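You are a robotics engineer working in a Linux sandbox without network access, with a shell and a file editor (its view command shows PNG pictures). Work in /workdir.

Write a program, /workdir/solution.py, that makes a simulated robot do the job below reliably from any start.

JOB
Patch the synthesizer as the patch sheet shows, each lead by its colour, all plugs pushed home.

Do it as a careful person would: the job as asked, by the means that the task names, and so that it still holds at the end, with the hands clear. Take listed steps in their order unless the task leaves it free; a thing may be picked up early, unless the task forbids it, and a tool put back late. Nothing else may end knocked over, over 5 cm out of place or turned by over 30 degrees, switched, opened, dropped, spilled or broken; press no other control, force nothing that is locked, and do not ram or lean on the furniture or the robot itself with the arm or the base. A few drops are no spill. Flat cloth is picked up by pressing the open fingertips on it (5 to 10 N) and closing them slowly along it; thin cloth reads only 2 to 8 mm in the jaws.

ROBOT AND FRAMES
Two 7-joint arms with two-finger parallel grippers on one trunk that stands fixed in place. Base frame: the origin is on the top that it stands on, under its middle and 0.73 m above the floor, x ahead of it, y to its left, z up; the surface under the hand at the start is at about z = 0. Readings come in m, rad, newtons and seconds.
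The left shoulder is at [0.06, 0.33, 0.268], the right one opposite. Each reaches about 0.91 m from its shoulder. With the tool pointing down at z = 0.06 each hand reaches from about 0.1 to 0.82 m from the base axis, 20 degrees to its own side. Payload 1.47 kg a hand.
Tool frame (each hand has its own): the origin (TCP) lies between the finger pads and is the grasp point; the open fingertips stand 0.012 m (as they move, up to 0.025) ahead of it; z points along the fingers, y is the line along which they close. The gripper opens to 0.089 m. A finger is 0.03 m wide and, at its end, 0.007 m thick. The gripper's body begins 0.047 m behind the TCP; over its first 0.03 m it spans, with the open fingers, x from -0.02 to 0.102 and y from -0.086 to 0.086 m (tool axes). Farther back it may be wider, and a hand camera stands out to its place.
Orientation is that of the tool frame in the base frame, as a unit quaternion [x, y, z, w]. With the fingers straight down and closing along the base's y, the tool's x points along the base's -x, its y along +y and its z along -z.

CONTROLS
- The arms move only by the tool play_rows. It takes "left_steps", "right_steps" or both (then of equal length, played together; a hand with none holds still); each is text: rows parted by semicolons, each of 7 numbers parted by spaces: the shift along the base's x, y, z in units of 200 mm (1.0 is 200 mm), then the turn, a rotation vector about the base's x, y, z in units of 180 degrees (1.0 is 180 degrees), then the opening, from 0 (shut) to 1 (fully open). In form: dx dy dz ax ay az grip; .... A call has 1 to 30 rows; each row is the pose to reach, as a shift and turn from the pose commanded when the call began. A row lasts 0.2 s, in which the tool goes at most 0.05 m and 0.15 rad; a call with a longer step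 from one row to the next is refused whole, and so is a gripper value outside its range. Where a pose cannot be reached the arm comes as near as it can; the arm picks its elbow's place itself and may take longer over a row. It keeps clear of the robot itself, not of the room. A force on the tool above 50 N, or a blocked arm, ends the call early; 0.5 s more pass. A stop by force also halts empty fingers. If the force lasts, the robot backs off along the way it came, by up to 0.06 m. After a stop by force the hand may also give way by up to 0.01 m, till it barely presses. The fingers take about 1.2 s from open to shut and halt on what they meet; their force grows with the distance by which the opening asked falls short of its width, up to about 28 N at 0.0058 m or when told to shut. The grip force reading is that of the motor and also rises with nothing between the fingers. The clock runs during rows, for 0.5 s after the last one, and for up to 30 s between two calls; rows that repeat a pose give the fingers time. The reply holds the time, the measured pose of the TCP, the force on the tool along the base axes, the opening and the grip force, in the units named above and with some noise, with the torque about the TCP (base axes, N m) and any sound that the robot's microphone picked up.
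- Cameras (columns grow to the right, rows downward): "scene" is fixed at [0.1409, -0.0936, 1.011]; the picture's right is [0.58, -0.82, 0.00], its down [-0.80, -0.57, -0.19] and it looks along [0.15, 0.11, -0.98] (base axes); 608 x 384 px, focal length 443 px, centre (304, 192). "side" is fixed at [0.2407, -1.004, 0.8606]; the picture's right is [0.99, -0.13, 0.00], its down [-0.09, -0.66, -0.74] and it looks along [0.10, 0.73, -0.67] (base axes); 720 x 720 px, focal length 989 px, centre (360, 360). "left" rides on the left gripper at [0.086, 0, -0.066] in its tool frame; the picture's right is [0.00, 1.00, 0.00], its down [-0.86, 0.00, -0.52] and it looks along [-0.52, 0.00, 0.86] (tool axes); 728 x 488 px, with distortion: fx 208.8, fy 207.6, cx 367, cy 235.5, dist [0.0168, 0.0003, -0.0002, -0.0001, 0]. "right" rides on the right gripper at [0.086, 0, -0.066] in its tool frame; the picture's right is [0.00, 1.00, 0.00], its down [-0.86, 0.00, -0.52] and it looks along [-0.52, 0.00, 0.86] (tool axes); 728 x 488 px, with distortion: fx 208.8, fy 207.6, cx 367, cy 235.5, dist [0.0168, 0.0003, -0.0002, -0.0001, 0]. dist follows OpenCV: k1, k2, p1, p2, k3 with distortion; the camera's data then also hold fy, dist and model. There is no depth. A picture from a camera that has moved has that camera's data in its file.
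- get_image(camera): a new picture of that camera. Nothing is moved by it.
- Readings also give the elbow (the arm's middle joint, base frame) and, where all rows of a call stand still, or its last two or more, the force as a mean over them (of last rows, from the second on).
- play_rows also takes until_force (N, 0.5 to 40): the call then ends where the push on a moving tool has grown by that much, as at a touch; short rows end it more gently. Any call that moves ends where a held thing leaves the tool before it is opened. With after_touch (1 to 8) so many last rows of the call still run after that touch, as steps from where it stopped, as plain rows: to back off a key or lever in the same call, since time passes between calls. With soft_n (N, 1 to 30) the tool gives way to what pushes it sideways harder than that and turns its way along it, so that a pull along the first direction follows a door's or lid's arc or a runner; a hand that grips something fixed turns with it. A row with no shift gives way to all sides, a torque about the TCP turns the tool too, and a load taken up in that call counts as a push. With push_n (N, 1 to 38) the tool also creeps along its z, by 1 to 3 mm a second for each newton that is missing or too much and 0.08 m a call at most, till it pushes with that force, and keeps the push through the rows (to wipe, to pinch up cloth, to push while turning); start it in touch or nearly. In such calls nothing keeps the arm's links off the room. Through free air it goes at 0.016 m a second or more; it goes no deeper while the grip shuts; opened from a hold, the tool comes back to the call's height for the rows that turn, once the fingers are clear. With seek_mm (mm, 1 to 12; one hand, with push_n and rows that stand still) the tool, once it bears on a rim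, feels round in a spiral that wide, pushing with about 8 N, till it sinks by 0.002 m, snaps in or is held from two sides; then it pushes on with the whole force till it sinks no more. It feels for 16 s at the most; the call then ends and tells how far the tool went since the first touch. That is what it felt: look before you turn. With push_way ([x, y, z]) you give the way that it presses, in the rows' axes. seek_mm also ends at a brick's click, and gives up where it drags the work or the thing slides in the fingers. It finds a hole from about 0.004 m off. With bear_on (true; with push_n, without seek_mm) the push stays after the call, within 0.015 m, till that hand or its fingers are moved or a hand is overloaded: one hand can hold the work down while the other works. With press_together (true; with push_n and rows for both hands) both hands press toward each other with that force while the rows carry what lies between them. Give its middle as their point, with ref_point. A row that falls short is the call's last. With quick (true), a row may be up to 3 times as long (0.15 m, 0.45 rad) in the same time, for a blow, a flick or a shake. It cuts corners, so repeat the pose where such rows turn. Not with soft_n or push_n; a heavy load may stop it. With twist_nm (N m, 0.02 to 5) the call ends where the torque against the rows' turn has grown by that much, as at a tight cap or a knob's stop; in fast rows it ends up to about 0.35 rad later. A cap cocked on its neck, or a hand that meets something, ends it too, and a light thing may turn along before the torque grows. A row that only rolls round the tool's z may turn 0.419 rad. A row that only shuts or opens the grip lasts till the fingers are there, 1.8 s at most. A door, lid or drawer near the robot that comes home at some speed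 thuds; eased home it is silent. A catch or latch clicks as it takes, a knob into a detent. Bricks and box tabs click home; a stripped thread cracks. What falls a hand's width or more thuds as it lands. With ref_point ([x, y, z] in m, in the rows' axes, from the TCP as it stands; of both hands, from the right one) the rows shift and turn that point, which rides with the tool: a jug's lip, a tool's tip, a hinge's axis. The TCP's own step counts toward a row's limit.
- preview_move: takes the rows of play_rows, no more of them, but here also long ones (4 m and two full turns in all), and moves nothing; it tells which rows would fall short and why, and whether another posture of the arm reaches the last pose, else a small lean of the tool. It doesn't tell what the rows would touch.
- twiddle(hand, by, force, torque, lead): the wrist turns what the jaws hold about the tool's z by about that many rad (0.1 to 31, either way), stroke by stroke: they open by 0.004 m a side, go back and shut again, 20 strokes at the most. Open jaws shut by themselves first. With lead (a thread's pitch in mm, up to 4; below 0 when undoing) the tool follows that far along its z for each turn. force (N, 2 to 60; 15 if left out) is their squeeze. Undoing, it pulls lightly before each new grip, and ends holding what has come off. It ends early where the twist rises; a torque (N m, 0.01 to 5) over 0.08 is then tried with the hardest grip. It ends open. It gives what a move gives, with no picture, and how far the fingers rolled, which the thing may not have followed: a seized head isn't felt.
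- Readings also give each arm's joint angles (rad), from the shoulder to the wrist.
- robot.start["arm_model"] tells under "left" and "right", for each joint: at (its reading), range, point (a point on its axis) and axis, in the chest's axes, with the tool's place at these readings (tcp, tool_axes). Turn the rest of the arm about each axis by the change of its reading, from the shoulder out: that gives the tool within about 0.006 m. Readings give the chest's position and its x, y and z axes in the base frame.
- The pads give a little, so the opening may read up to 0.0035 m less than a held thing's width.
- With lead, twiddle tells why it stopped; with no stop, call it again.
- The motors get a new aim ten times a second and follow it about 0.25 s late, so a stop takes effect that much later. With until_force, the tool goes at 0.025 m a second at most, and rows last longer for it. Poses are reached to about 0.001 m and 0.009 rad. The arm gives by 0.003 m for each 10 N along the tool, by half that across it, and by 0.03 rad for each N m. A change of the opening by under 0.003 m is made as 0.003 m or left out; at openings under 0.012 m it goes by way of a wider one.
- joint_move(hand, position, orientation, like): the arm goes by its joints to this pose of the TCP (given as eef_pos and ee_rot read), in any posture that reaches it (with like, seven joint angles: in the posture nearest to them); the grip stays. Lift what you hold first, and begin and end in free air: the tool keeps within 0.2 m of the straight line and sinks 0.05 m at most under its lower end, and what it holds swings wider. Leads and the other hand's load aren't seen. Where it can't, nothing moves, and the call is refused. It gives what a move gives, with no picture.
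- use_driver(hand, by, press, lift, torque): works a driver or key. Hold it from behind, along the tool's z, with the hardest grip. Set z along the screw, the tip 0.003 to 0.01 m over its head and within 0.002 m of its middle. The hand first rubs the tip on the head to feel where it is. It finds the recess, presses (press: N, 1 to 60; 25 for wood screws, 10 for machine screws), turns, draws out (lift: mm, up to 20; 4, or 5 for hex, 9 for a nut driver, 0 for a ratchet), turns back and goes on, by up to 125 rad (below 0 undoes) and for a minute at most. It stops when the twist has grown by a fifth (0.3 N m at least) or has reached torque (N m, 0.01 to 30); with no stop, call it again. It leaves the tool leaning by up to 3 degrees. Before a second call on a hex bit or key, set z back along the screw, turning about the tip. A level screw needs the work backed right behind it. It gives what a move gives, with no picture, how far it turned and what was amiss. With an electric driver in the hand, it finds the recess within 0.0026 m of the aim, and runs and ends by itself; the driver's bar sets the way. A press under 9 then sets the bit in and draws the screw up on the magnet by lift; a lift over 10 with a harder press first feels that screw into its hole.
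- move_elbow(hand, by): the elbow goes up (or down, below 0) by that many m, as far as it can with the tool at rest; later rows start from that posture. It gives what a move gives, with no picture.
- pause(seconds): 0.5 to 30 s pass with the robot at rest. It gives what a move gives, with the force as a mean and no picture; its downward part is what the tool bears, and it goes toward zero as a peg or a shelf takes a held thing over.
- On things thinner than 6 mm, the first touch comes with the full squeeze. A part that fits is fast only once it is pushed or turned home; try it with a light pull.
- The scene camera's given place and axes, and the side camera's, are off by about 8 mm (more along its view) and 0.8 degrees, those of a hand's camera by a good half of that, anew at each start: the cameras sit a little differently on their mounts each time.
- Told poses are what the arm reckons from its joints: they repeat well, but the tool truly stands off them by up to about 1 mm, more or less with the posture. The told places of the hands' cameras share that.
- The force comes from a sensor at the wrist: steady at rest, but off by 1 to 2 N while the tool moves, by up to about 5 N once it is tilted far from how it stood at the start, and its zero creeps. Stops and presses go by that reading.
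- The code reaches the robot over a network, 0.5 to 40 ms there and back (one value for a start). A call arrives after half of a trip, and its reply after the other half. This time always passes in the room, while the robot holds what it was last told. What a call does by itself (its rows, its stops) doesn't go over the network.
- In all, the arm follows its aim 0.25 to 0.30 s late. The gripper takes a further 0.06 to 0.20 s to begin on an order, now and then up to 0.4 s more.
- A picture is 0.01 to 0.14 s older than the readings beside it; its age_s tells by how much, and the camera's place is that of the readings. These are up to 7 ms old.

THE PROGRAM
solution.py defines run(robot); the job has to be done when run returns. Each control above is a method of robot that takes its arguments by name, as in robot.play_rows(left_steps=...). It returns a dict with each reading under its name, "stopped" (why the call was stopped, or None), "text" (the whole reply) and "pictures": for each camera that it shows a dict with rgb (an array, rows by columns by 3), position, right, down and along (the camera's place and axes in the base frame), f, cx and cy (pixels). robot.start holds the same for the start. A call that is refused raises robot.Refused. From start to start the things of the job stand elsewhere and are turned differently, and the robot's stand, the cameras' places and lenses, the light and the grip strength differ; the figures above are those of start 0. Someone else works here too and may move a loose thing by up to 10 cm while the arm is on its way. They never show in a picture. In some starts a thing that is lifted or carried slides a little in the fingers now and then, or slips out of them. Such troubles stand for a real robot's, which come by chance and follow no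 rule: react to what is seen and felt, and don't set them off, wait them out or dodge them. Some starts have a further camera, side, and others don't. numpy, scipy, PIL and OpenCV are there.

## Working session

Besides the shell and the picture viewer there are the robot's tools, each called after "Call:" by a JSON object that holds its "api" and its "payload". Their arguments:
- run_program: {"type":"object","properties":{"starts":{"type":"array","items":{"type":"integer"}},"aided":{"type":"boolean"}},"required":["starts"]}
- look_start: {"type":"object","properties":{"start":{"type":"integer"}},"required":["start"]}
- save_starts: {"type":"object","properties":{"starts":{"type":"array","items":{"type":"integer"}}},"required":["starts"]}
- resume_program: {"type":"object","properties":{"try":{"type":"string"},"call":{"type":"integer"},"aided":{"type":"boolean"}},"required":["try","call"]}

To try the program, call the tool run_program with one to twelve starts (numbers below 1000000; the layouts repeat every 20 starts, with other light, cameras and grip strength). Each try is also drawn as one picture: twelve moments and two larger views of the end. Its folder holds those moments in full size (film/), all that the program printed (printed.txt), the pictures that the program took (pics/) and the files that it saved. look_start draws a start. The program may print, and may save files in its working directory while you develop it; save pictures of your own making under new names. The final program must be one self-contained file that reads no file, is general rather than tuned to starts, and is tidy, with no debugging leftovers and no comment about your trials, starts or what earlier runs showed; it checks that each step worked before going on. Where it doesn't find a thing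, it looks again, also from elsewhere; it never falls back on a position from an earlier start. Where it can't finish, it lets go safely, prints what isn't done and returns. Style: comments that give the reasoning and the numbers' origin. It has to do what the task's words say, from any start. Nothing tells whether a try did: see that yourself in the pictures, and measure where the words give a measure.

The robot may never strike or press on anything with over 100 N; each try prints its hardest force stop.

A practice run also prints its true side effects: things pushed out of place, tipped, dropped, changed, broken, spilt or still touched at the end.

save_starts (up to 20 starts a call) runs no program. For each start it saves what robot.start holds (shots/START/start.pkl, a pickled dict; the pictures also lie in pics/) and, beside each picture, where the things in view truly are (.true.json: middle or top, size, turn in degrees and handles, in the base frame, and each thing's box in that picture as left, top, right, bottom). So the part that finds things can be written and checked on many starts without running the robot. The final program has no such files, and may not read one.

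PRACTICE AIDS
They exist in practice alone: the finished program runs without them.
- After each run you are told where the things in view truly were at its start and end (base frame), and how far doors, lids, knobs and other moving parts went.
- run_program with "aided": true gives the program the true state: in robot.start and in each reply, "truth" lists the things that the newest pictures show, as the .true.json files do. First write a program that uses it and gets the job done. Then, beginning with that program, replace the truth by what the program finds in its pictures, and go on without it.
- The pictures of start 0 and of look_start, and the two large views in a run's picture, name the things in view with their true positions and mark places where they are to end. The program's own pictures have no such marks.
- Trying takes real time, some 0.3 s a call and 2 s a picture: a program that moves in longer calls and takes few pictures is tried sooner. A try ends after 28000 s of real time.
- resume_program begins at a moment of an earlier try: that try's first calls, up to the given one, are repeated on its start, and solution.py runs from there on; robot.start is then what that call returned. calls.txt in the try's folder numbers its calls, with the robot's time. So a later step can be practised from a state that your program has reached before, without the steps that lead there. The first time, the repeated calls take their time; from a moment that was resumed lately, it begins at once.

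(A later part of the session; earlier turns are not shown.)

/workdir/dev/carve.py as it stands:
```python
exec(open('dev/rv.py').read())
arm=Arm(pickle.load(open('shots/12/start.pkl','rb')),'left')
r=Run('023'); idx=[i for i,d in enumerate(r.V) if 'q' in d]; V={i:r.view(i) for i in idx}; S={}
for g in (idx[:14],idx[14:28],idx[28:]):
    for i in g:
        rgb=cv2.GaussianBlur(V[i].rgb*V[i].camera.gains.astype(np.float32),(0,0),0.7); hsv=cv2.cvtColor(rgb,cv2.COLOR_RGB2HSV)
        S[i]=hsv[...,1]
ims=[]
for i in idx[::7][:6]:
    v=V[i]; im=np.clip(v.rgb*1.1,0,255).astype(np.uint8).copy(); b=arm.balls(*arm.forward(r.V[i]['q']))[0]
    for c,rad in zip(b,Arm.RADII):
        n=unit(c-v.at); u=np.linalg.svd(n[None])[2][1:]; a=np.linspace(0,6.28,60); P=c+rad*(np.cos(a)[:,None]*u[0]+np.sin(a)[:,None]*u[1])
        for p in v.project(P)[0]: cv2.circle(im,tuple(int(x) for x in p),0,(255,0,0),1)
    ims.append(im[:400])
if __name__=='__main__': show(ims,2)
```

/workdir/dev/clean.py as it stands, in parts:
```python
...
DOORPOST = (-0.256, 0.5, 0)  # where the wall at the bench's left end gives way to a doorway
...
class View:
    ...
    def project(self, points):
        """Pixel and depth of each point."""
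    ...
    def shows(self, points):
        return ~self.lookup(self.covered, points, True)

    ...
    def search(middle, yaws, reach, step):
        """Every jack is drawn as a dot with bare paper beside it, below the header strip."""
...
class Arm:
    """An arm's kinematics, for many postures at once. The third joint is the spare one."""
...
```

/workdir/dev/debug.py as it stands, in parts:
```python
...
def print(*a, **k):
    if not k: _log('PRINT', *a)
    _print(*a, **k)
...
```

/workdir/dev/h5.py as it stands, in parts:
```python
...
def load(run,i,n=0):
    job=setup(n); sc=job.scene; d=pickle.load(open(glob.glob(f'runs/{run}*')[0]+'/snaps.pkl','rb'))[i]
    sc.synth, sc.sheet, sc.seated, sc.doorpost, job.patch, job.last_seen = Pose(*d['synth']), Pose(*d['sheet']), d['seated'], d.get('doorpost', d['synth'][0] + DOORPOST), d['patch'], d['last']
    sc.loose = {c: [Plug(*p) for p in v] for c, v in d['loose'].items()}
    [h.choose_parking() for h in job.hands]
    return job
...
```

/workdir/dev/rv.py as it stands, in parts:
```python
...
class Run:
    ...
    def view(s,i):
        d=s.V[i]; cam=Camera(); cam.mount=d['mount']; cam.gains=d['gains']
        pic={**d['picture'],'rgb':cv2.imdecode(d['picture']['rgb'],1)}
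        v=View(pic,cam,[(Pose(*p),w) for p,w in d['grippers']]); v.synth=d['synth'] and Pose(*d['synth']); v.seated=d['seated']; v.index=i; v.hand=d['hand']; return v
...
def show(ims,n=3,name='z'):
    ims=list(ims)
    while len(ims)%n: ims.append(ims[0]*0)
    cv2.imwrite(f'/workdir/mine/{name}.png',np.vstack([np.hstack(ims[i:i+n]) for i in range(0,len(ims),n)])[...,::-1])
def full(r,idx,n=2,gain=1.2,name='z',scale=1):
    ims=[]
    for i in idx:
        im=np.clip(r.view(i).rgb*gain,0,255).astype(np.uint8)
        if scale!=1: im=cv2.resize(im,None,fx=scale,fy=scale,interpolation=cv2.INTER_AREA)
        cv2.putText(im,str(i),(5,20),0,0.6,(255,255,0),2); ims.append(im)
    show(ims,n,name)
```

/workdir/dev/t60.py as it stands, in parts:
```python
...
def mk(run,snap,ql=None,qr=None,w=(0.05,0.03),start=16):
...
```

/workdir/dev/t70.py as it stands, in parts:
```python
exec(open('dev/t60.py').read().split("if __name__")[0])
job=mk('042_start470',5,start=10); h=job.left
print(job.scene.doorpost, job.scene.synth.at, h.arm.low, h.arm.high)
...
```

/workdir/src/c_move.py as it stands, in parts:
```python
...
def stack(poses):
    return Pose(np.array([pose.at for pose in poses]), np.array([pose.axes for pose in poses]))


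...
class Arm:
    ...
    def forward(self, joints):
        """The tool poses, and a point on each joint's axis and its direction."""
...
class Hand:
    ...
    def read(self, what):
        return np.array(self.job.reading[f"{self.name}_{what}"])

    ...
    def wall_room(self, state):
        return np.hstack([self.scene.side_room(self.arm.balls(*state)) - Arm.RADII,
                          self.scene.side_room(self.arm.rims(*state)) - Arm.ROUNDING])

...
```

View /workdir/mine/z.png

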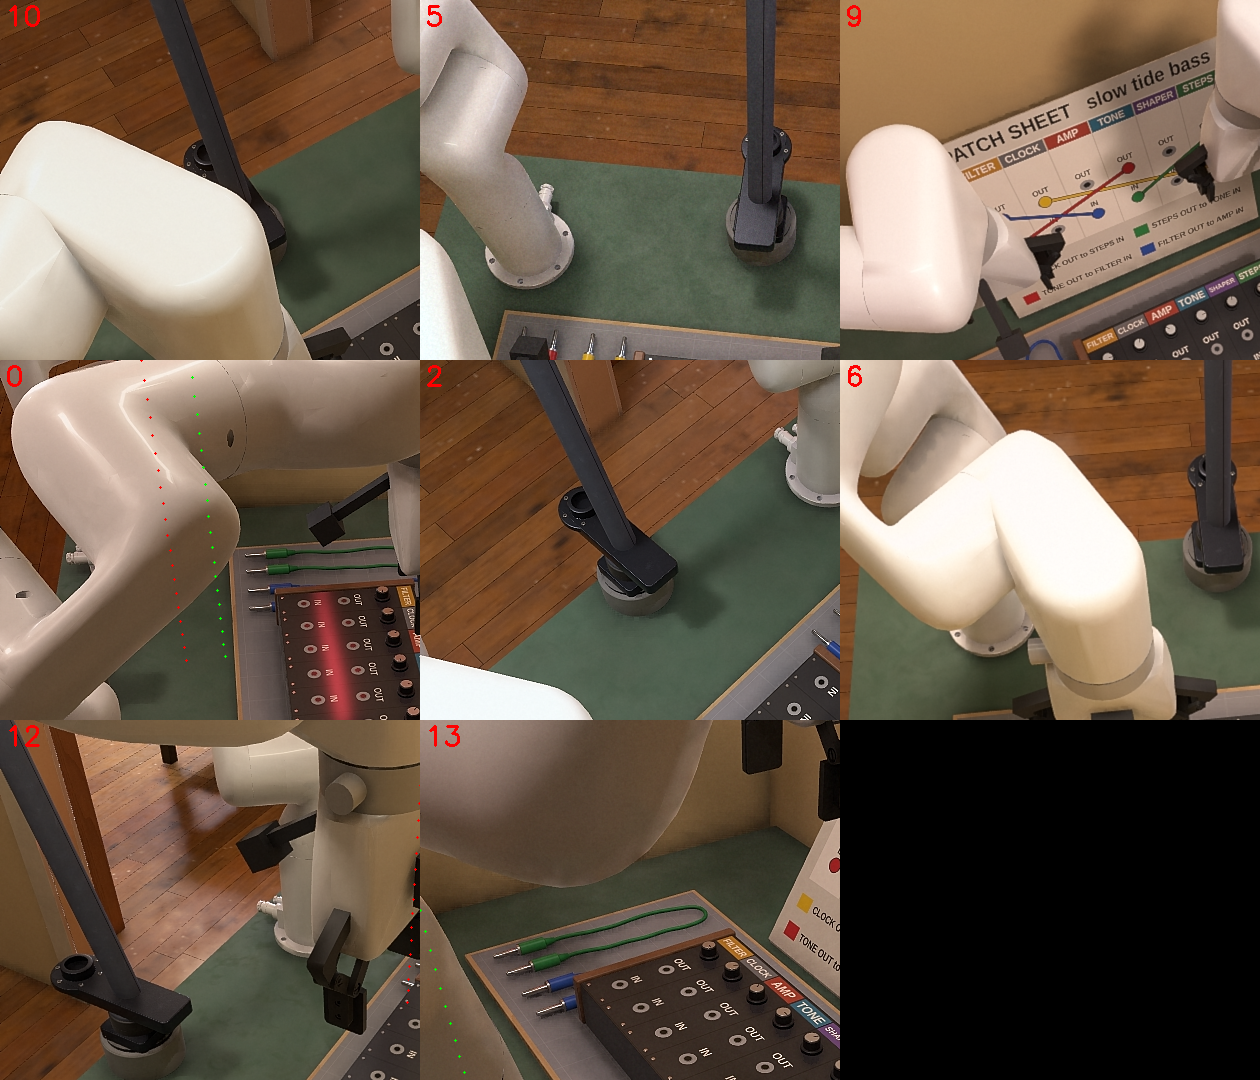

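```bash
cd /workdir && cat dev/rv.py; sed -n 1,80p src/b_see.py
```

```text
import pickle,json,time,sys,glob,os
exec(open('/workdir/dev/clean.py').read())
np.set_printoptions(precision=4,suppress=True,linewidth=200)
class Run:
    def __init__(s,name):
        s.dir=glob.glob(f'/workdir/runs/{name}*')[0]; s.V=pickle.load(open(s.dir+'/views.pkl','rb'))
    def view(s,i):
        d=s.V[i]; cam=Camera(); cam.mount=d['mount']; cam.gains=d['gains']
        pic={**d['picture'],'rgb':cv2.imdecode(d['picture']['rgb'],1)}
        v=View(pic,cam,[(Pose(*p),w) for p,w in d['grippers']]); v.synth=d['synth'] and Pose(*d['synth']); v.seated=d['seated']; v.index=i; v.hand=d['hand']; return v
def crop(v,centre,half=0.06,size=480,plugs=(),colour=None,gain=1.4,cover=False):
    uv,d=v.project(centre); r=half*208/d; k=size/(2*r)
    u,w=np.meshgrid(uv[0]+(np.arange(size)-size/2)/k,uv[1]+(np.arange(size)-size/2)/k); u=u.astype(np.float32); w=w.astype(np.float32)
    src=v.rgb*gain if colour is None else np.dstack([v.mask(colour)*255]*2+[v.covered*120.]).astype(np.float32)
    im=np.clip(cv2.remap(src,u,w,cv2.INTER_CUBIC),0,255).astype(np.uint8)
    rays=v.rays(np.c_[u.ravel(),w.ravel()].astype(float))
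    for p,c in zip(plugs,((255,0,255),(0,255,255),(255,255,255))):
        o=plug_outline(v.at,rays,p.centre[None],p.axis[None])[0].reshape(size,size)
        cs,_=cv2.findContours((o<0).astype(np.uint8),cv2.RETR_LIST,cv2.CHAIN_APPROX_NONE); cv2.drawContours(im,cs,-1,c,1)
        t=(v.project(p.centre+TIP*p.axis)[0]-uv)*k+size/2; cv2.circle(im,tuple(int(a) for a in t),3,c,1)
    return im
def show(ims,n=3,name='z'):
    ims=list(ims)
    while len(ims)%n: ims.append(ims[0]*0)
    cv2.imwrite(f'/workdir/mine/{name}.png',np.vstack([np.hstack(ims[i:i+n]) for i in range(0,len(ims),n)])[...,::-1])
def full(r,idx,n=2,gain=1.2,name='z',scale=1):
    ims=[]
    for i in idx:
        im=np.clip(r.view(i).rgb*gain,0,255).astype(np.uint8)
        if scale!=1: im=cv2.resize(im,None,fx=scale,fy=scale,interpolation=cv2.INTER_AREA)
        cv2.putText(im,str(i),(5,20),0,0.6,(255,255,0),2); ims.append(im)
    show(ims,n,name)
# ---------------------------------------------------------------------------------- seeing

class Camera:
    """What has been learnt about a hand's camera."""

    def __init__(self):
        self.mount = np.zeros(6)  # shift and turn (rad) from its told place, in its own axes
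        self.gains = np.ones(3)   # white balance


class View:
    """A hand camera's picture, with the geometry that is needed to measure in it."""

    def __init__(self, picture, camera, grippers):
        """grippers: the pose and the opening of each hand, which may hide things."""
        self.picture, self.camera, self.grippers = picture, camera, grippers
        self.rgb = picture["rgb"].astype(np.float32)
        self.grey = self.rgb.mean(axis=2)
        self.height, self.width = self.grey.shape
        self.focal = np.array([picture["f"], picture["fy"]])
        self.middle = np.array([picture["cx"], picture["cy"]])
        self.masks = {}
        self.place(camera.mount)
        self.covered = self.gripper_mask()

    def place(self, mount):
        told = np.column_stack([self.picture[k] for k in ("right", "down", "along")])
        self.at = self.picture["position"] + told @ mount[:3]
        self.axes = told @ Rotation.from_rotvec(mount[3:]).as_matrix()

    def project(self, points):
        """Pixel and depth of each point."""
        local = to_frame(self, points)
        depth = local[..., 2]
        x, y = (np.clip(local[..., i] / np.maximum(depth, 1e-3), -8, 8) for i in (0, 1))
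        k1, k2, p1, p2, k3 = self.picture["dist"]
        r2 = x * x + y * y
        radial = 1 + r2 * (k1 + r2 * (k2 + r2 * k3))
        bent = np.stack([x * radial + 2 * p1 * x * y + p2 * (r2 + 2 * x * x),
                         y * radial + 2 * p2 * x * y + p1 * (r2 + 2 * y * y)], axis=-1)
        return self.middle + self.focal * bent, depth

    def rays(self, pixels):
        scaled = ((np.asarray(pixels) - self.middle) / self.focal).reshape(-1, 1, 2)
        flat = cv2.undistortPoints(scaled, np.eye(3), np.asarray(self.picture["dist"]))[:, 0]
        return unit(np.column_stack([flat, np.ones(len(flat))])) @ self.axes.T

    def lookup(self, image, points, outside=0):
        """The image's value at the pixel nearest to each point."""
        pixels, depth = self.project(points)
        u, v = np.moveaxis(np.rint(pixels).astype(int), -1, 0)
        inside = (depth > 0.02) & (u >= 0) & (u < self.width) & (v >= 0) & (v < self.height)
        values = image[np.where(inside, v, 0), np.where(inside, u, 0)]
        return np.where(inside if image.ndim == 2 else inside[..., None], values, outside)

    def rectify(self, image, frame, xs, ys, z):
        """The image as it falls on a level plane: rows along the frame's x, columns along y."""
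        grid = np.stack(np.broadcast_arrays(xs[:, None], ys[None], z), axis=-1)
        pixels = self.project(to_world(frame, grid))[0].astype(np.float32)
        return cv2.remap(image, pixels[..., 0], pixels[..., 1], cv2.INTER_LINEAR)

    def gripper_mask(self):
        mask = np.zeros(self.grey.shape, np.uint8)
        mask[390:] = 1  # the camera's own gripper body fills the last rows
        for pose, opening in self.grippers:
            for box in gripper_boxes(opening):
                pixels, depth = self.project(to_world(pose, box_corners(box)))
                if depth.min() > 0.03:
                    cv2.fillConvexPoly(mask, cv2.convexHull(np.rint(pixels).astype(np.int32)), 1)
        return cv2.dilate(mask, np.ones((5, 5), np.uint8)) > 0

    def shows(self, points):
        return ~self.lookup(self.covered, points, True)

    def lead_hides(self, point, radius):
        """Whether a lead lies across a level disc round a point."""
        disc = point + radius * np.array([0 * X, X, -X, Y, -Y])
        return any(self.lookup(self.mask(colour), disc).max() > 0.5 for colour in COLOURS)

    def mask(self, colour):
```

```bash
cd /workdir && cat > dev/t71.py <<'P'
exec(open('dev/rv.py').read())
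def pick(name,n=3):
    r=Run(name); post=r.view(20).synth.at+DOORPOST; out=[]
    for i in range(12,len(r.V)):
        v=r.view(i); P=post+np.arange(-0.3,0.7,0.02)[:,None]*Z
        s=v.shows(P); out.append((s.sum(),i))
    out.sort(reverse=True); print(name,post,out[:8])
    ims=[]
    for _,i in out[:n]:
        v=r.view(i); im=np.clip(v.rgb*1.3,0,255).astype(np.uint8)
        for dx,c in ((0,(255,0,0)),(0.069,(0,255,0))):
            P=post+dx*X+np.arange(-0.7,0.9,0.03)[:,None]*Z
            for (u,w),d in zip(*v.project(P)):
                if d>0.02 and abs(u)<2000 and abs(w)<2000: cv2.circle(im,(int(u),int(w)),1,c,-1)
        cv2.putText(im,'%s %d %s'%(name,i,v.at.round(2)),(5,470),0,0.6,(255,255,0),1); ims.append(im)
    return ims
show(pick('042_start470',4),2)
P
python3 dev/t71.py
```

```text
042_start470 [0.0643 0.4774 0.    ] [(np.int64(50), 20), (np.int64(49), 86), (np.int64(48), 76), (np.int64(48), 27), (np.int64(47), 17), (np.int64(46), 67), (np.int64(40), 50), (np.int64(33), 84)]
```

View /workdir/mine/z.png

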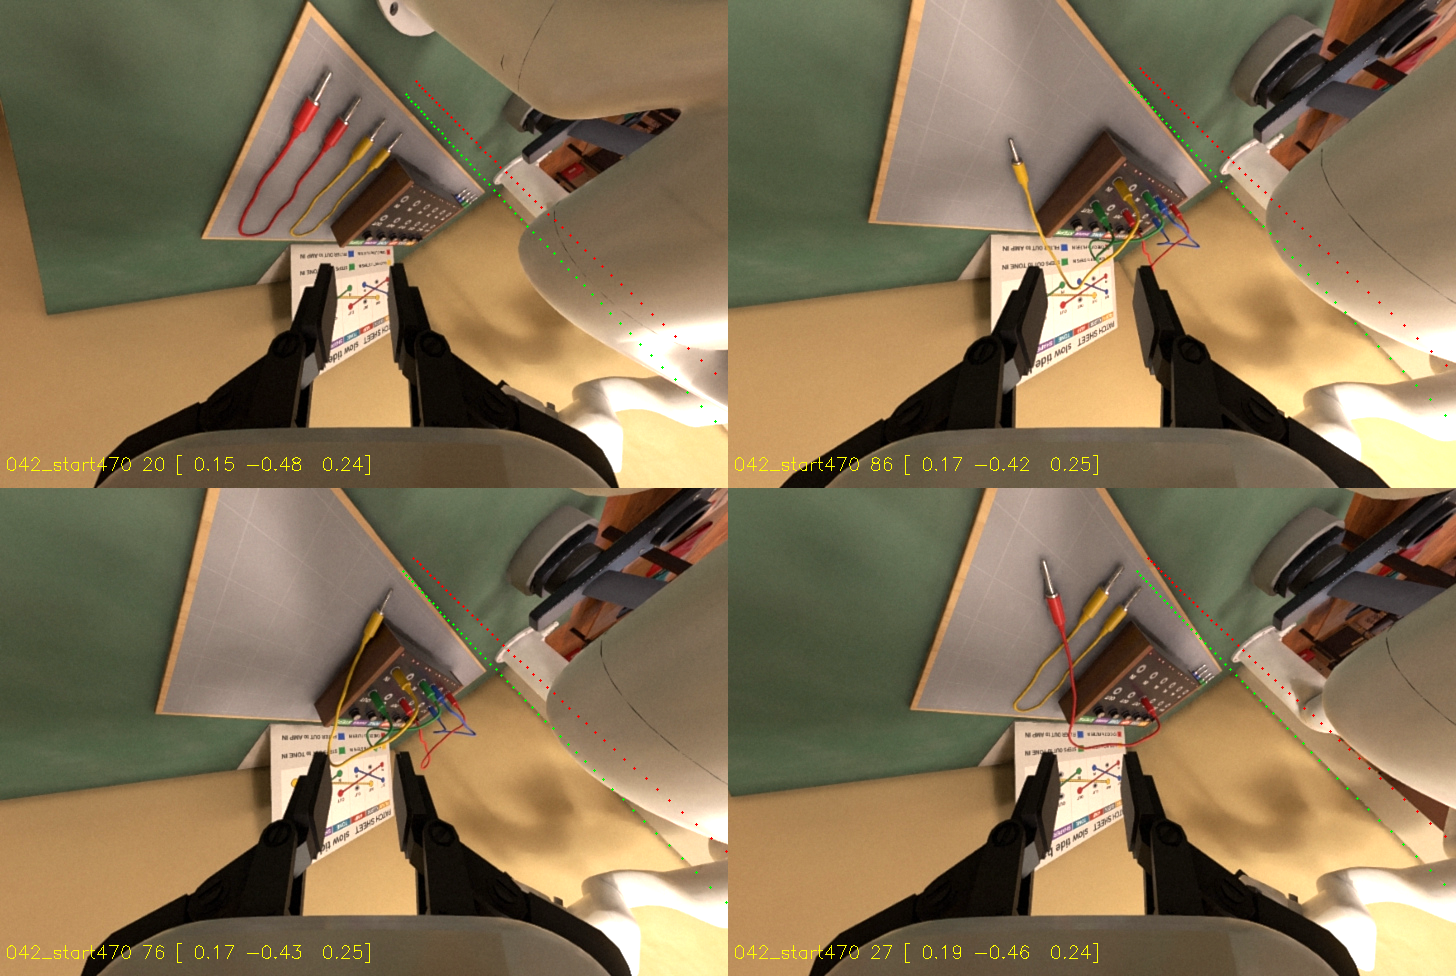

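```bash
cd /workdir && awk '$2>905 && $2<925' runs/042_start470/calls.txt; cat > solution.py <<'P'
import numpy as np
def run(robot):
    r=robot.start
    print(r['left_joint angles'], r['left_eef_pos'])
    for i in range(14):
        r=robot.play_rows(left_steps="0 0 0.04 0 0 0 0.23; 0 0 0.04 0 0 0 0.23", until_force=3)
        print(np.round(r['left_joint angles'],3), r['left_eef_pos'], r['stopped'], [l for l in r['text'].split('\n') if 'leant' in l])
P
```

```text
438 907.4 s play_rows
439 908.5 s joint_move
440 911.8 s play_rows
441 913.2 s play_rows
442 914.0 s joint_move
443 919.3 s play_rows
444 923.8 s play_rows
```

Call:
{"api": "resume_program", "payload": {"try": "042_start470", "call": 442}}

```text
start 470: the program ran to its end; ended at 930 s after 14 calls; force stops 0; side effects: none; picture: runs/043_start470/film.png
truly, at the start (base frame, m): yellow synthesizer lead middle [0.364, -0.238, 0.013]; yellow synthesizer plug middle [0.224, -0.216, 0.017], turned -90.0 degrees; yellow synthesizer plug middle [0.224, -0.26, 0.017], turned -90.0 degrees; green synthesizer lead middle [0.364, 0.287, 0.013]; green synthesizer plug middle [0.223, 0.309, 0.017], turned -90.0 degrees; green synthesizer plug middle [0.223, 0.265, 0.017], turned -90.0 degrees; red synthesizer lead middle [0.364, -0.333, 0.013]; red synthesizer plug middle [0.224, -0.311, 0.017], turned -90.0 degrees; red synthesizer plug middle [0.224, -0.355, 0.017], turned -90.0 degrees; blue synthesizer lead middle [0.364, 0.192, 0.013]; blue synthesizer plug middle [0.223, 0.214, 0.017], turned -90.0 degrees; blue synthesizer plug middle [0.223, 0.17, 0.017], turned -90.0 degrees; desktop synthesizer middle [0.32, -0.023, 0.045], turned -90.0 degrees; synthesizer kit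 board middle [0.32, -0.023, 0.005], turned -90.0 degrees; patch sheet middle [0.595, -0.023, 0.133], turned -90.0 degrees
truly, at the end (base frame, m): yellow synthesizer lead middle [0.364, -0.238, 0.013]; yellow synthesizer plug middle [0.224, -0.216, 0.017], turned -90.0 degrees; yellow synthesizer plug middle [0.224, -0.26, 0.017], turned -90.0 degrees; green synthesizer lead middle [0.355, -0.091, 0.124]; green synthesizer plug middle [0.315, -0.148, 0.076], turned -145.0 degrees; green synthesizer plug middle [0.26, -0.048, 0.076], turned -25.0 degrees; red synthesizer lead middle [0.338, 0.05, 0.165]; red synthesizer plug middle [0.314, -0.048, 0.076], turned -85.0 degrees; red synthesizer plug middle [0.26, 0.102, 0.076], turned 29.0 degrees; blue synthesizer lead middle [0.352, 0.132, 0.065]; blue synthesizer plug middle [0.315, 0.102, 0.076], turned 105.0 degrees; blue synthesizer plug middle [0.214, 0.202, 0.016], turned 64.0 degrees; desktop synthesizer middle [0.32, -0.023, 0.045], turned -90.0 degrees; synthesizer kit board middle [0.32, -0.023, 0.005], turned -90.0 degrees
[0.599, -0.236, -0.005, 2.911, 0.171, 0.888, -2.96] [0.192, 0.2113, 0.0387]
[ 0.595 -0.272 -0.005  2.909  0.164  0.927 -2.953] [0.1916, 0.2117, 0.0467] None []
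[ 0.593 -0.304 -0.005  2.902  0.159  0.963 -2.948] [0.1919, 0.2112, 0.0546] None []
[ 0.592 -0.335 -0.005  2.897  0.154  1.    -2.941] [0.1919, 0.2112, 0.0625] None []
[ 0.592 -0.367 -0.005  2.892  0.148  1.037 -2.936] [0.1917, 0.2112, 0.0704] None []
[ 0.59  -0.396 -0.007  2.882  0.143  1.075 -2.93 ] [0.192, 0.2113, 0.0792] None []
[ 0.588 -0.422 -0.007  2.875  0.14   1.11  -2.925] [0.1921, 0.2112, 0.0869] None []
[ 0.588 -0.447 -0.009  2.864  0.136  1.143 -2.92 ] [0.1924, 0.2113, 0.0945] None []
[ 0.586 -0.471 -0.009  2.855  0.134  1.178 -2.916] [0.1919, 0.2113, 0.1024] None []
[ 0.586 -0.496 -0.01   2.843  0.131  1.215 -2.911] [0.1923, 0.211, 0.1112] None []
[ 0.586 -0.515 -0.007  2.831  0.127  1.246 -2.906] [0.1915, 0.2111, 0.1186] None ['the left forearm leant on something, up to 25 N']
[ 0.586 -0.532 -0.005  2.82   0.126  1.278 -2.902] [0.1904, 0.2116, 0.1255] None ['the left forearm leant on something, up to 43 N']
[ 0.524 -0.541  0.061  2.817  0.152  1.295 -2.929] [0.1899, 0.2119, 0.1282] stopped in row 2 (left hand): the arm was blocked (forearm on something outside); the commanded pose is now the measured one ['the left forearm leant on something, up to 53 N']
[ 0.525 -0.56   0.058  2.803  0.148  1.326 -2.925] [0.1896, 0.2116, 0.1364] None []
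[ 0.525 -0.578  0.056  2.789  0.147  1.358 -2.922] [0.1898, 0.2117, 0.144] None []
```

```bash
cd /workdir && cat > dev/t72.py <<'P'
exec(open('dev/t60.py').read().split("if __name__")[0])
job=mk('042_start470',5,start=10); h=job.left; post=job.scene.doorpost
Q=[[ 0.592,-0.367,-0.005,2.892,0.148,1.037,-2.936],[ 0.588,-0.447,-0.009,2.864,0.136,1.143,-2.92 ],[0.586,-0.496,-0.01,2.843,0.131,1.215,-2.911],[ 0.586,-0.515,-0.007,2.831,0.127,1.246,-2.906],[ 0.586,-0.532,-0.005,2.82,0.126,1.278,-2.902],[ 0.525,-0.578,0.056,2.789,0.147,1.358,-2.922]]
for q in Q:
    T,p,w=h.arm.forward(np.array(q)); f=h.arm.sense*w[0,4]; hh=w[0,3]; A=np.stack([f,hh,np.cross(f,hh)],-1)
    P=post+np.arange(0.44,0.66,0.04)[:,None]*Z
    print(q,'room %.3f'%h.wall_room((T,p,w)).min(),'f',f,'h',hh); print(((P-p[0,4])@A).T)
P
python3 dev/t72.py; ls dev/carve*; sed -n 1,60p dev/carve2.py
```

```text
[0.592, -0.367, -0.005, 2.892, 0.148, 1.037, -2.936] room 0.013 f [ 0.481 -0.322 -0.816] h [ 0.554  0.833 -0.002]
[[-0.257 -0.29  -0.322 -0.355 -0.388 -0.42 ]
 [ 0.125  0.125  0.125  0.125  0.125  0.124]
 [-0.165 -0.142 -0.118 -0.095 -0.072 -0.049]]
[0.588, -0.447, -0.009, 2.864, 0.136, 1.143, -2.92] room 0.012 f [ 0.553 -0.365 -0.749] h [ 0.548  0.837 -0.004]
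[[-0.255 -0.285 -0.315 -0.345 -0.375 -0.405]
 [ 0.125  0.125  0.125  0.125  0.124  0.124]
 [-0.152 -0.125 -0.099 -0.072 -0.045 -0.019]]
[0.586, -0.496, -0.01, 2.843, 0.131, 1.215, -2.911] room 0.013 f [ 0.596 -0.392 -0.701] h [ 0.545  0.838 -0.005]
[[-0.254 -0.282 -0.31  -0.338 -0.366 -0.394]
 [ 0.125  0.125  0.125  0.125  0.124  0.124]
 [-0.144 -0.116 -0.087 -0.059 -0.03  -0.002]]
[0.586, -0.515, -0.007, 2.831, 0.127, 1.246, -2.906] room 0.013 f [ 0.614 -0.405 -0.678] h [ 0.548  0.837 -0.003]
[[-0.253 -0.28  -0.307 -0.334 -0.362 -0.389]
 [ 0.125  0.125  0.125  0.125  0.125  0.124]
 [-0.142 -0.113 -0.084 -0.054 -0.025  0.005]]
[0.586, -0.532, -0.005, 2.82, 0.126, 1.278, -2.902] room 0.013 f [ 0.629 -0.415 -0.657] h [ 0.549  0.836 -0.003]
[[-0.253 -0.279 -0.305 -0.331 -0.358 -0.384]
 [ 0.125  0.125  0.125  0.125  0.125  0.125]
 [-0.141 -0.111 -0.08  -0.05  -0.02   0.01 ]]
[0.525, -0.578, 0.056, 2.789, 0.147, 1.358, -2.922] room 0.024 f [ 0.684 -0.418 -0.598] h [0.541 0.841 0.031]
[[-0.247 -0.271 -0.295 -0.319 -0.343 -0.367]
 [ 0.132  0.133  0.134  0.135  0.136  0.138]
 [-0.139 -0.107 -0.075 -0.042 -0.01   0.022]]
dev/carve.py
dev/carve2.py
exec(open('dev/carve.py').read().replace("if __name__=='__main__': show","if 0: show"))
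BG={}
for g in (idx[:14],idx[14:28],idx[28:]):
    st=np.array([cv2.GaussianBlur(V[i].rgb,(0,0),0.6) for i in g]); sat=np.array([S[i] for i in g])
    for k,i in enumerate(g):
        val=st[k].max(axis=2)
        BG[i]=(S[i]>0.30)&(val>45)
def frames(q):
    T,p,w=arm.forward(np.array(q,float)); p,w=p[0],w[0]; elbow,wrist=p[3],p[4]
    f=w[4]*np.sign(w[4]@(wrist-elbow)); u=unit(w[2]*np.sign(w[2]@(elbow-p[1])))
    F=lambda o,x,y:Pose(o,np.column_stack([x,y,np.cross(x,y)]))
    return {3:F(elbow,u,w[3]),4:F(wrist,f,w[3]),5:F(wrist,f,w[5]),6:F(wrist,T.axes[0,:,2],w[5])}
if __name__=='__main__':
  out=[]; VOX={}
  for link,box in ((3,((-.2,.1),(-.13,.13),(-.13,.13))),(4,((-.42,-.12),(-.13,.13),(-.16,.16))),(5,((-.2,.1),(-.13,.13),(-.13,.13))),(6,((-.15,.15),(-.13,.13),(-.15,.15)))):
    ax=[np.arange(a,b,0.0025) for a,b in box]; G=np.stack(np.meshgrid(*ax,indexing='ij'),-1).astype(np.float32); votes=np.zeros(G.shape[:3],int)
    for i in idx: votes+=V[i].lookup(BG[i],to_world(frames(r.V[i]['q'])[link],G),False)
    occ=votes<2; VOX[link]=G[occ]
    row=[]
    for a,(h,v_) in ((2,(0,1)),(1,(0,2)),(0,(1,2))):
        im=np.zeros((340,340,3),np.uint8); pr=np.clip(occ.sum(axis=a)*8,0,255).astype(np.uint8)+0; pr=np.where(pr>0,np.maximum(pr,70),0).astype(np.uint8)
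        pr=cv2.resize(pr.T,None,fx=2.5,fy=2.5,interpolation=cv2.INTER_NEAREST); im[:pr.shape[0],:pr.shape[1]]=pr[:340,:340,None]
        for t in np.arange(-.5,.3,0.05):
            x=int((t-box[h][0])*1000); y=int((t-box[v_][0])*1000)
            if 0<=x<340: im[::4,x]=(255,255,0) if abs(t)<1e-6 else (255,0,0); cv2.putText(im,'%d'%round(t*100),(x,335),0,0.35,(0,255,0),1)
            if 0<=y<340: im[y,::4]=(255,255,0) if abs(t)<1e-6 else (255,0,0); cv2.putText(im,'%d'%round(t*100),(315,y),0,0.35,(0,255,0),1)
        cv2.putText(im,'L%d %s%s'%(link,'xyz'[h],'xyz'[v_]),(5,15),0,0.5,(0,255,255),1); row.append(im)
    out+=row
  show(out,3); pickle.dump(VOX,open('mine/vox.pkl','wb'))
```

```bash
cd /workdir && python3 - <<'P'
import pickle,numpy as np
V=pickle.load(open('mine/vox.pkl','rb'))[4]
np.set_printoptions(linewidth=220)
fs=np.arange(-0.41,-0.17,0.02); cs=np.arange(-0.14,0.08,0.02)
print('   c\\f',(fs*100).round())
for c in cs:
    row=[]
    for f in fs:
        m=(abs(V[:,0]-f)<0.004)&(abs(V[:,2]-c)<0.004)
        row.append(int(V[m,1].max()*1000) if m.any() else 0)
    print('%5.2f'%c,np.array(row))
P
```

```text
Traceback (most recent call last):
  File "<stdin>", line 2, in <module>
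KeyError: 4
```

```bash
cd /workdir && python3 - <<'P'
import pickle,numpy as np
V=pickle.load(open('mine/vox.pkl','rb')); print(type(V), list(V)[:5])
P
sed -n 1,40p dev/carve.py; grep -ln "vox.pkl" dev/*.py
```

```text
<class 'dict'> [1, 2]
exec(open('dev/rv.py').read())
arm=Arm(pickle.load(open('shots/12/start.pkl','rb')),'left')
r=Run('023'); idx=[i for i,d in enumerate(r.V) if 'q' in d]; V={i:r.view(i) for i in idx}; S={}
for g in (idx[:14],idx[14:28],idx[28:]):
    for i in g:
        rgb=cv2.GaussianBlur(V[i].rgb*V[i].camera.gains.astype(np.float32),(0,0),0.7); hsv=cv2.cvtColor(rgb,cv2.COLOR_RGB2HSV)
        S[i]=hsv[...,1]
ims=[]
for i in idx[::7][:6]:
    v=V[i]; im=np.clip(v.rgb*1.1,0,255).astype(np.uint8).copy(); b=arm.balls(*arm.forward(r.V[i]['q']))[0]
    for c,rad in zip(b,Arm.RADII):
        n=unit(c-v.at); u=np.linalg.svd(n[None])[2][1:]; a=np.linspace(0,6.28,60); P=c+rad*(np.cos(a)[:,None]*u[0]+np.sin(a)[:,None]*u[1])
        for p in v.project(P)[0]: cv2.circle(im,tuple(int(x) for x in p),0,(255,0,0),1)
    ims.append(im[:400])
if __name__=='__main__': show(ims,2)
dev/carve2.py
```

```bash
cd /workdir && python3 dev/carve2.py && python3 - <<'P'
import pickle,numpy as np
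V=pickle.load(open('mine/vox.pkl','rb'))[4]
np.set_printoptions(linewidth=220)
fs=np.arange(-0.41,-0.17,0.02); cs=np.arange(-0.14,0.08,0.02)
print('   c\\f',(fs*100).round())
for c in cs:
    row=[]
    for f in fs:
        m=(abs(V[:,0]-f)<0.004)&(abs(V[:,2]-c)<0.004)
        row.append(int(V[m,1].max()*1000) if m.any() else 0)
    print('%5.2f'%c,np.array(row))
P
```

```text
   c\f [-41. -39. -37. -35. -33. -31. -29. -27. -25. -23. -21. -19.]
-0.14 [ 45  32  15  -7 -27 -47   0   0   0   0   0   0]
-0.12 [ 27  22   2  40  45 -42   0   0   0   0   0   0]
-0.10 [  7   5  97 102 105  75   0   0   0   0   0   0]
-0.08 [ -2 107 107 110 107 105  97   0   0   0   0   0]
-0.06 [  0 105 115 112 110 107 105  97  75   0   0   0]
-0.04 [  0   0 110 107 112 110 107 102  97  60  27  25]
-0.02 [  0   0   0 100 112 110 110 107 102  95  65  37]
 0.00 [  0   0   0   0  95 112 110 107 105 100  75  42]
 0.02 [  0   0   0   0   0  92 110 110 102 100  47  47]
 0.04 [ 0  0  0  0  0  0 75 95 97 82 42 25]
 0.06 [0 0 0 0 0 0 0 0 0 0 0 0]
 0.08 [0 0 0 0 0 0 0 0 0 0 0 0]
```

View /workdir/mine/z.png

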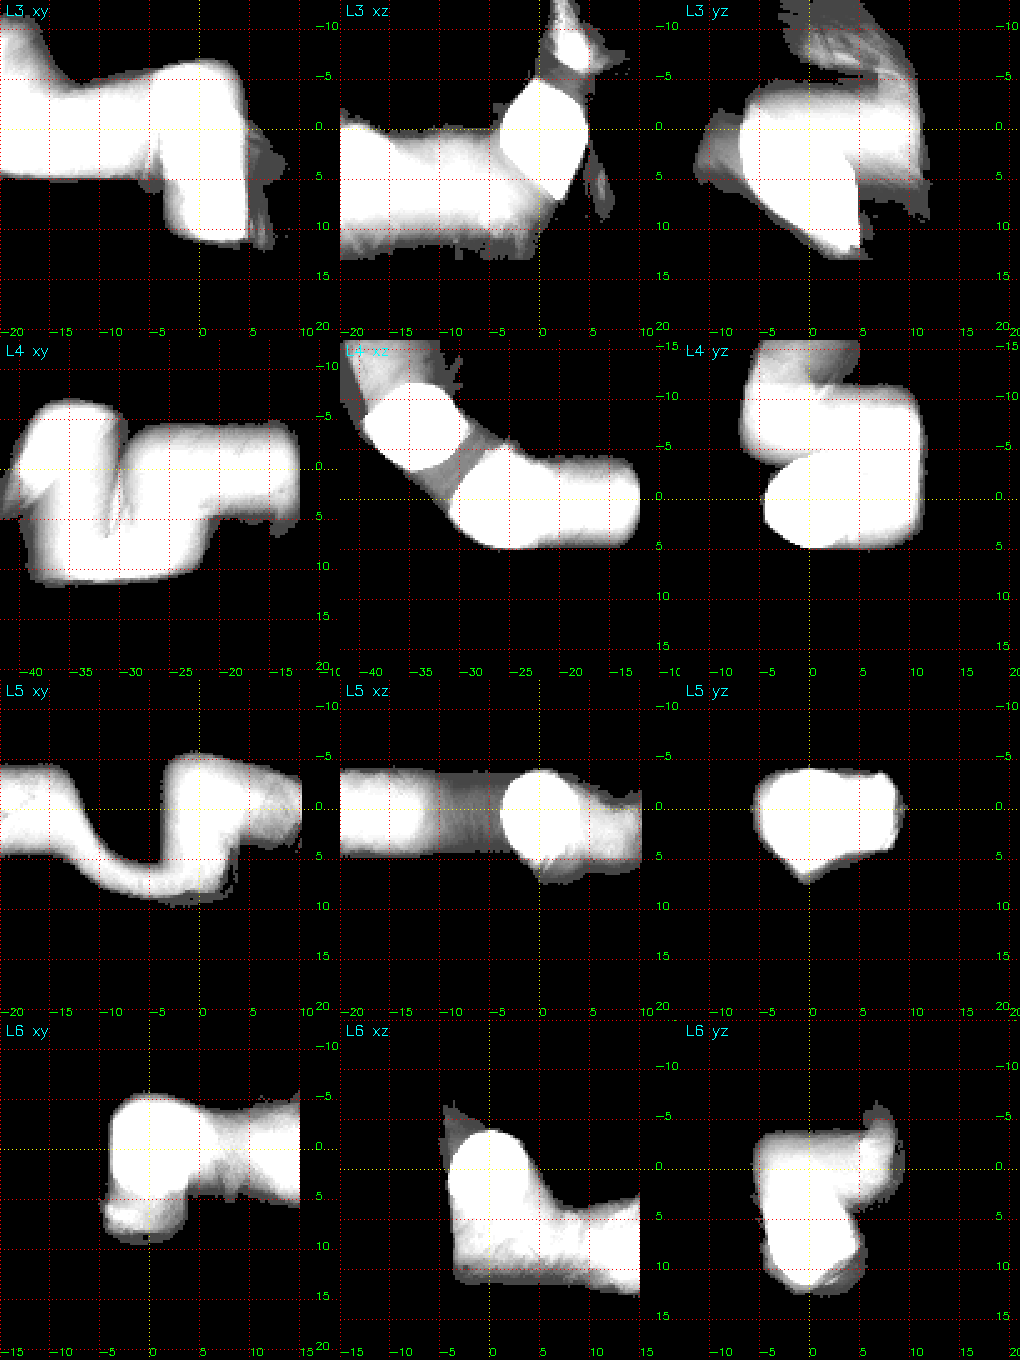

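```bash
cd /workdir && cat > dev/t73.py <<'P'
exec(open('dev/rv.py').read())
def pick(names):
    ims=[]
    for name in names:
        r=Run(name); s=r.view(20).synth.at; post=s+DOORPOST; out=[]
        for i in range(12,len(r.V)):
            d=r.V[i]; at=np.array(d['picture']['position']); 
            v=r.view(i); P=post+np.arange(0.1,0.8,0.02)[:,None]*Z
            out.append((v.shows(P).sum()/np.linalg.norm((v.at-post)[:2]),i))
        out.sort(reverse=True)
        for _,i in out[:3]:
            v=r.view(i); xs=np.linspace(-0.15,0.15,300); zs=np.linspace(0.9,0,300)
            G=post+xs[None,:,None]*X+zs[:,None,None]*Z
            uv,d=v.project(G); uv=uv.astype(np.float32); uv[d<0.02]=-5
            im=np.clip(cv2.remap(v.rgb*1.2,uv[...,0],uv[...,1],cv2.INTER_CUBIC),0,255).astype(np.uint8)
            im[::6,150]=(255,0,0); im[::6,219]=(0,255,0); im[116,::6]=(0,0,255)
            cv2.putText(im,'%s %d %s'%(name[-3:],i,(v.at-post).round(2)),(5,290),0,0.4,(255,255,0),1); ims.append(im)
    return ims
show(pick(sys.argv[1:]),6)
P
python3 dev/t73.py 042_start470 042_start460 042_start465 042_start469 042_start462 042_start476
```

```text
(no output)
```

View /workdir/mine/z.png

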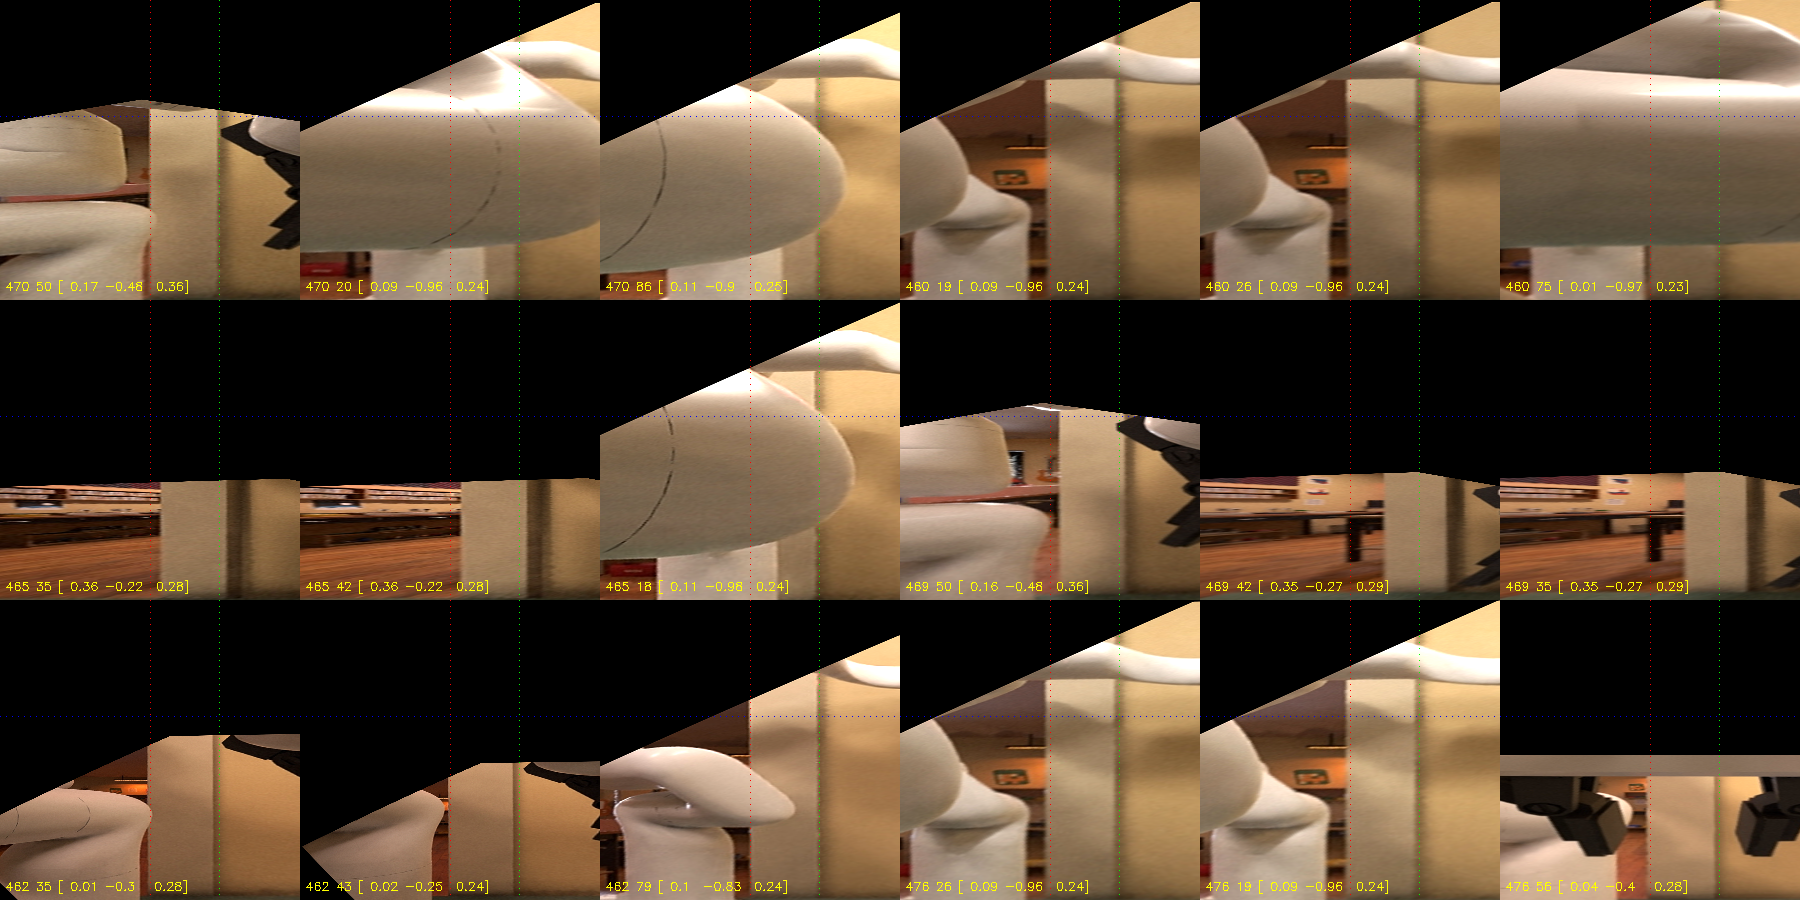

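```bash
cd /workdir && cat > dev/t74.py <<'P'
exec(open('dev/clean.py').read()); import pickle,glob,re,json
np.set_printoptions(precision=3,suppress=True,linewidth=220)
arm=Arm(pickle.load(open('shots/12/start.pkl','rb')),'left')
fs=np.arange(-0.40,-0.19,0.02); cs=np.arange(-0.13,0.06,0.02); hs=np.arange(0.09,0.2,0.002)
G=np.stack(np.meshgrid(fs,hs,cs,indexing='ij'),-1)
best=np.full((len(fs),len(cs)),0.2); who=np.zeros(best.shape,int); hist={}
for f in sorted(glob.glob('runs/*/log.txt')):
    n=int(re.search(r'start(\d+)',f).group(1))%20
    s=np.array([t for t in json.load(open(f'shots/{n}/pics/000_scene.true.json'))['things'] if t['name']=='desktop synthesizer'][0]['centre'][:2])
    nom=np.array([0.37 if s[0]>0.34 else 0.32, -0.023+0.05*round((s[1]+0.023)/0.05)]); post=nom+(-0.26,0.508)
    txt=open(f).read()
    if 'leant' in txt: continue
    Q=np.array([m.split() for m in re.findall(r'(?:joint|play_) l .* q \[([^]]*)\]',txt)],float)
    if not len(Q): continue
    T,p,w=arm.forward(Q); fo=arm.sense*w[:,4]; A=np.stack([fo,w[:,3],np.cross(fo,w[:,3])],-1)
    mid=p[:,4]+A@np.array([-0.30,0.112,-0.04]); d=np.linalg.norm(np.maximum(post-mid[:,:2],0),axis=1)
    if int(f[5:8])>=31: hist.setdefault(n,[]).append(d.min().round(3))
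    for i in np.flatnonzero(d<0.09):
        P=G@A[i].T+p[i,4]; inside=(P[...,0]>post[0])&(P[...,1]>post[1])
        h=np.where(inside,hs[None,:,None],0.2).min(axis=1); who[h<best]=n; best=np.minimum(best,h)
print('c\\f  ',(fs*100).round().astype(int))
for j,c in enumerate(cs): print('%5.2f'%c,(best[:,j]*1000).round().astype(int),who[:,j])
for n in sorted(hist): print(n,[float(x) for x in hist[n]])
P
python3 dev/t74.py
```

```text
c\f   [-40 -38 -36 -34 -32 -30 -28 -26 -24 -22 -20]
-0.13 [106 106 122 126 130 126 134 126 142 142 140] [ 2  2  2  2  2  5  2 10  2  2  2]
-0.11 [114 114 130 134 138 132 138 134 138 142 142] [ 2  2  7  7  7  5  2 10  2  7  2]
-0.09 [110 120 132 134 138 136 140 142 144 142 142] [2 2 7 7 7 5 6 6 2 7 7]
-0.07 [106 126 132 136 140 142 138 142 142 142 140] [ 2  2  7  7  7  2  6  6 10 10 10]
-0.05 [108 126 132 136 140 140 138 140 138 140 138] [ 2  2 11  7  7  7  6  6  7 10 10]
-0.03 [116 126 130 138 140 134 136 138 138 136 136] [ 2  2 11  7  1  6  6  6  7 10 10]
-0.01 [116 126 128 136 138 132 134 136 136 134 134] [ 2  2 11  3 10  6  6 10  7 10 10]
 0.01 [114 122 128 132 134 132 134 134 132 132 132] [12 12 12  3 10  6  6 10 10 10 10]
 0.03 [108 116 122 126 132 130 132 132 130 130 130] [12 12 12  1 10  6  6 10 10 10 10]
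 0.05 [102 108 116 122 128 128 130 128 128 128 128] [12 12 12 12 12  6 10 10 10 10 10]
0 [0.032, 0.036, 0.039]
1 [0.048, 0.04]
2 [0.042, 0.044, 0.052, 0.036]
3 [0.027, 0.027, 0.036, 0.065, 0.034, 0.033]
4 [0.029, 0.057, 0.057]
5 [0.036, 0.034, 0.053]
6 [0.021, 0.034]
7 [0.027, 0.026, 0.036]
8 [0.036, 0.036]
9 [0.049, 0.064, 0.064, 0.059, 0.064]
10 [0.039, 0.039]
11 [0.049, 0.051]
12 [0.071, 0.07, 0.058]
13 [0.034, 0.036]
14 [0.04, 0.049]
15 [0.038, 0.037, 0.038, 0.044]
16 [0.033, 0.035]
17 [0.032, 0.043]
18 [0.036, 0.034]
19 [0.036, 0.052]
```

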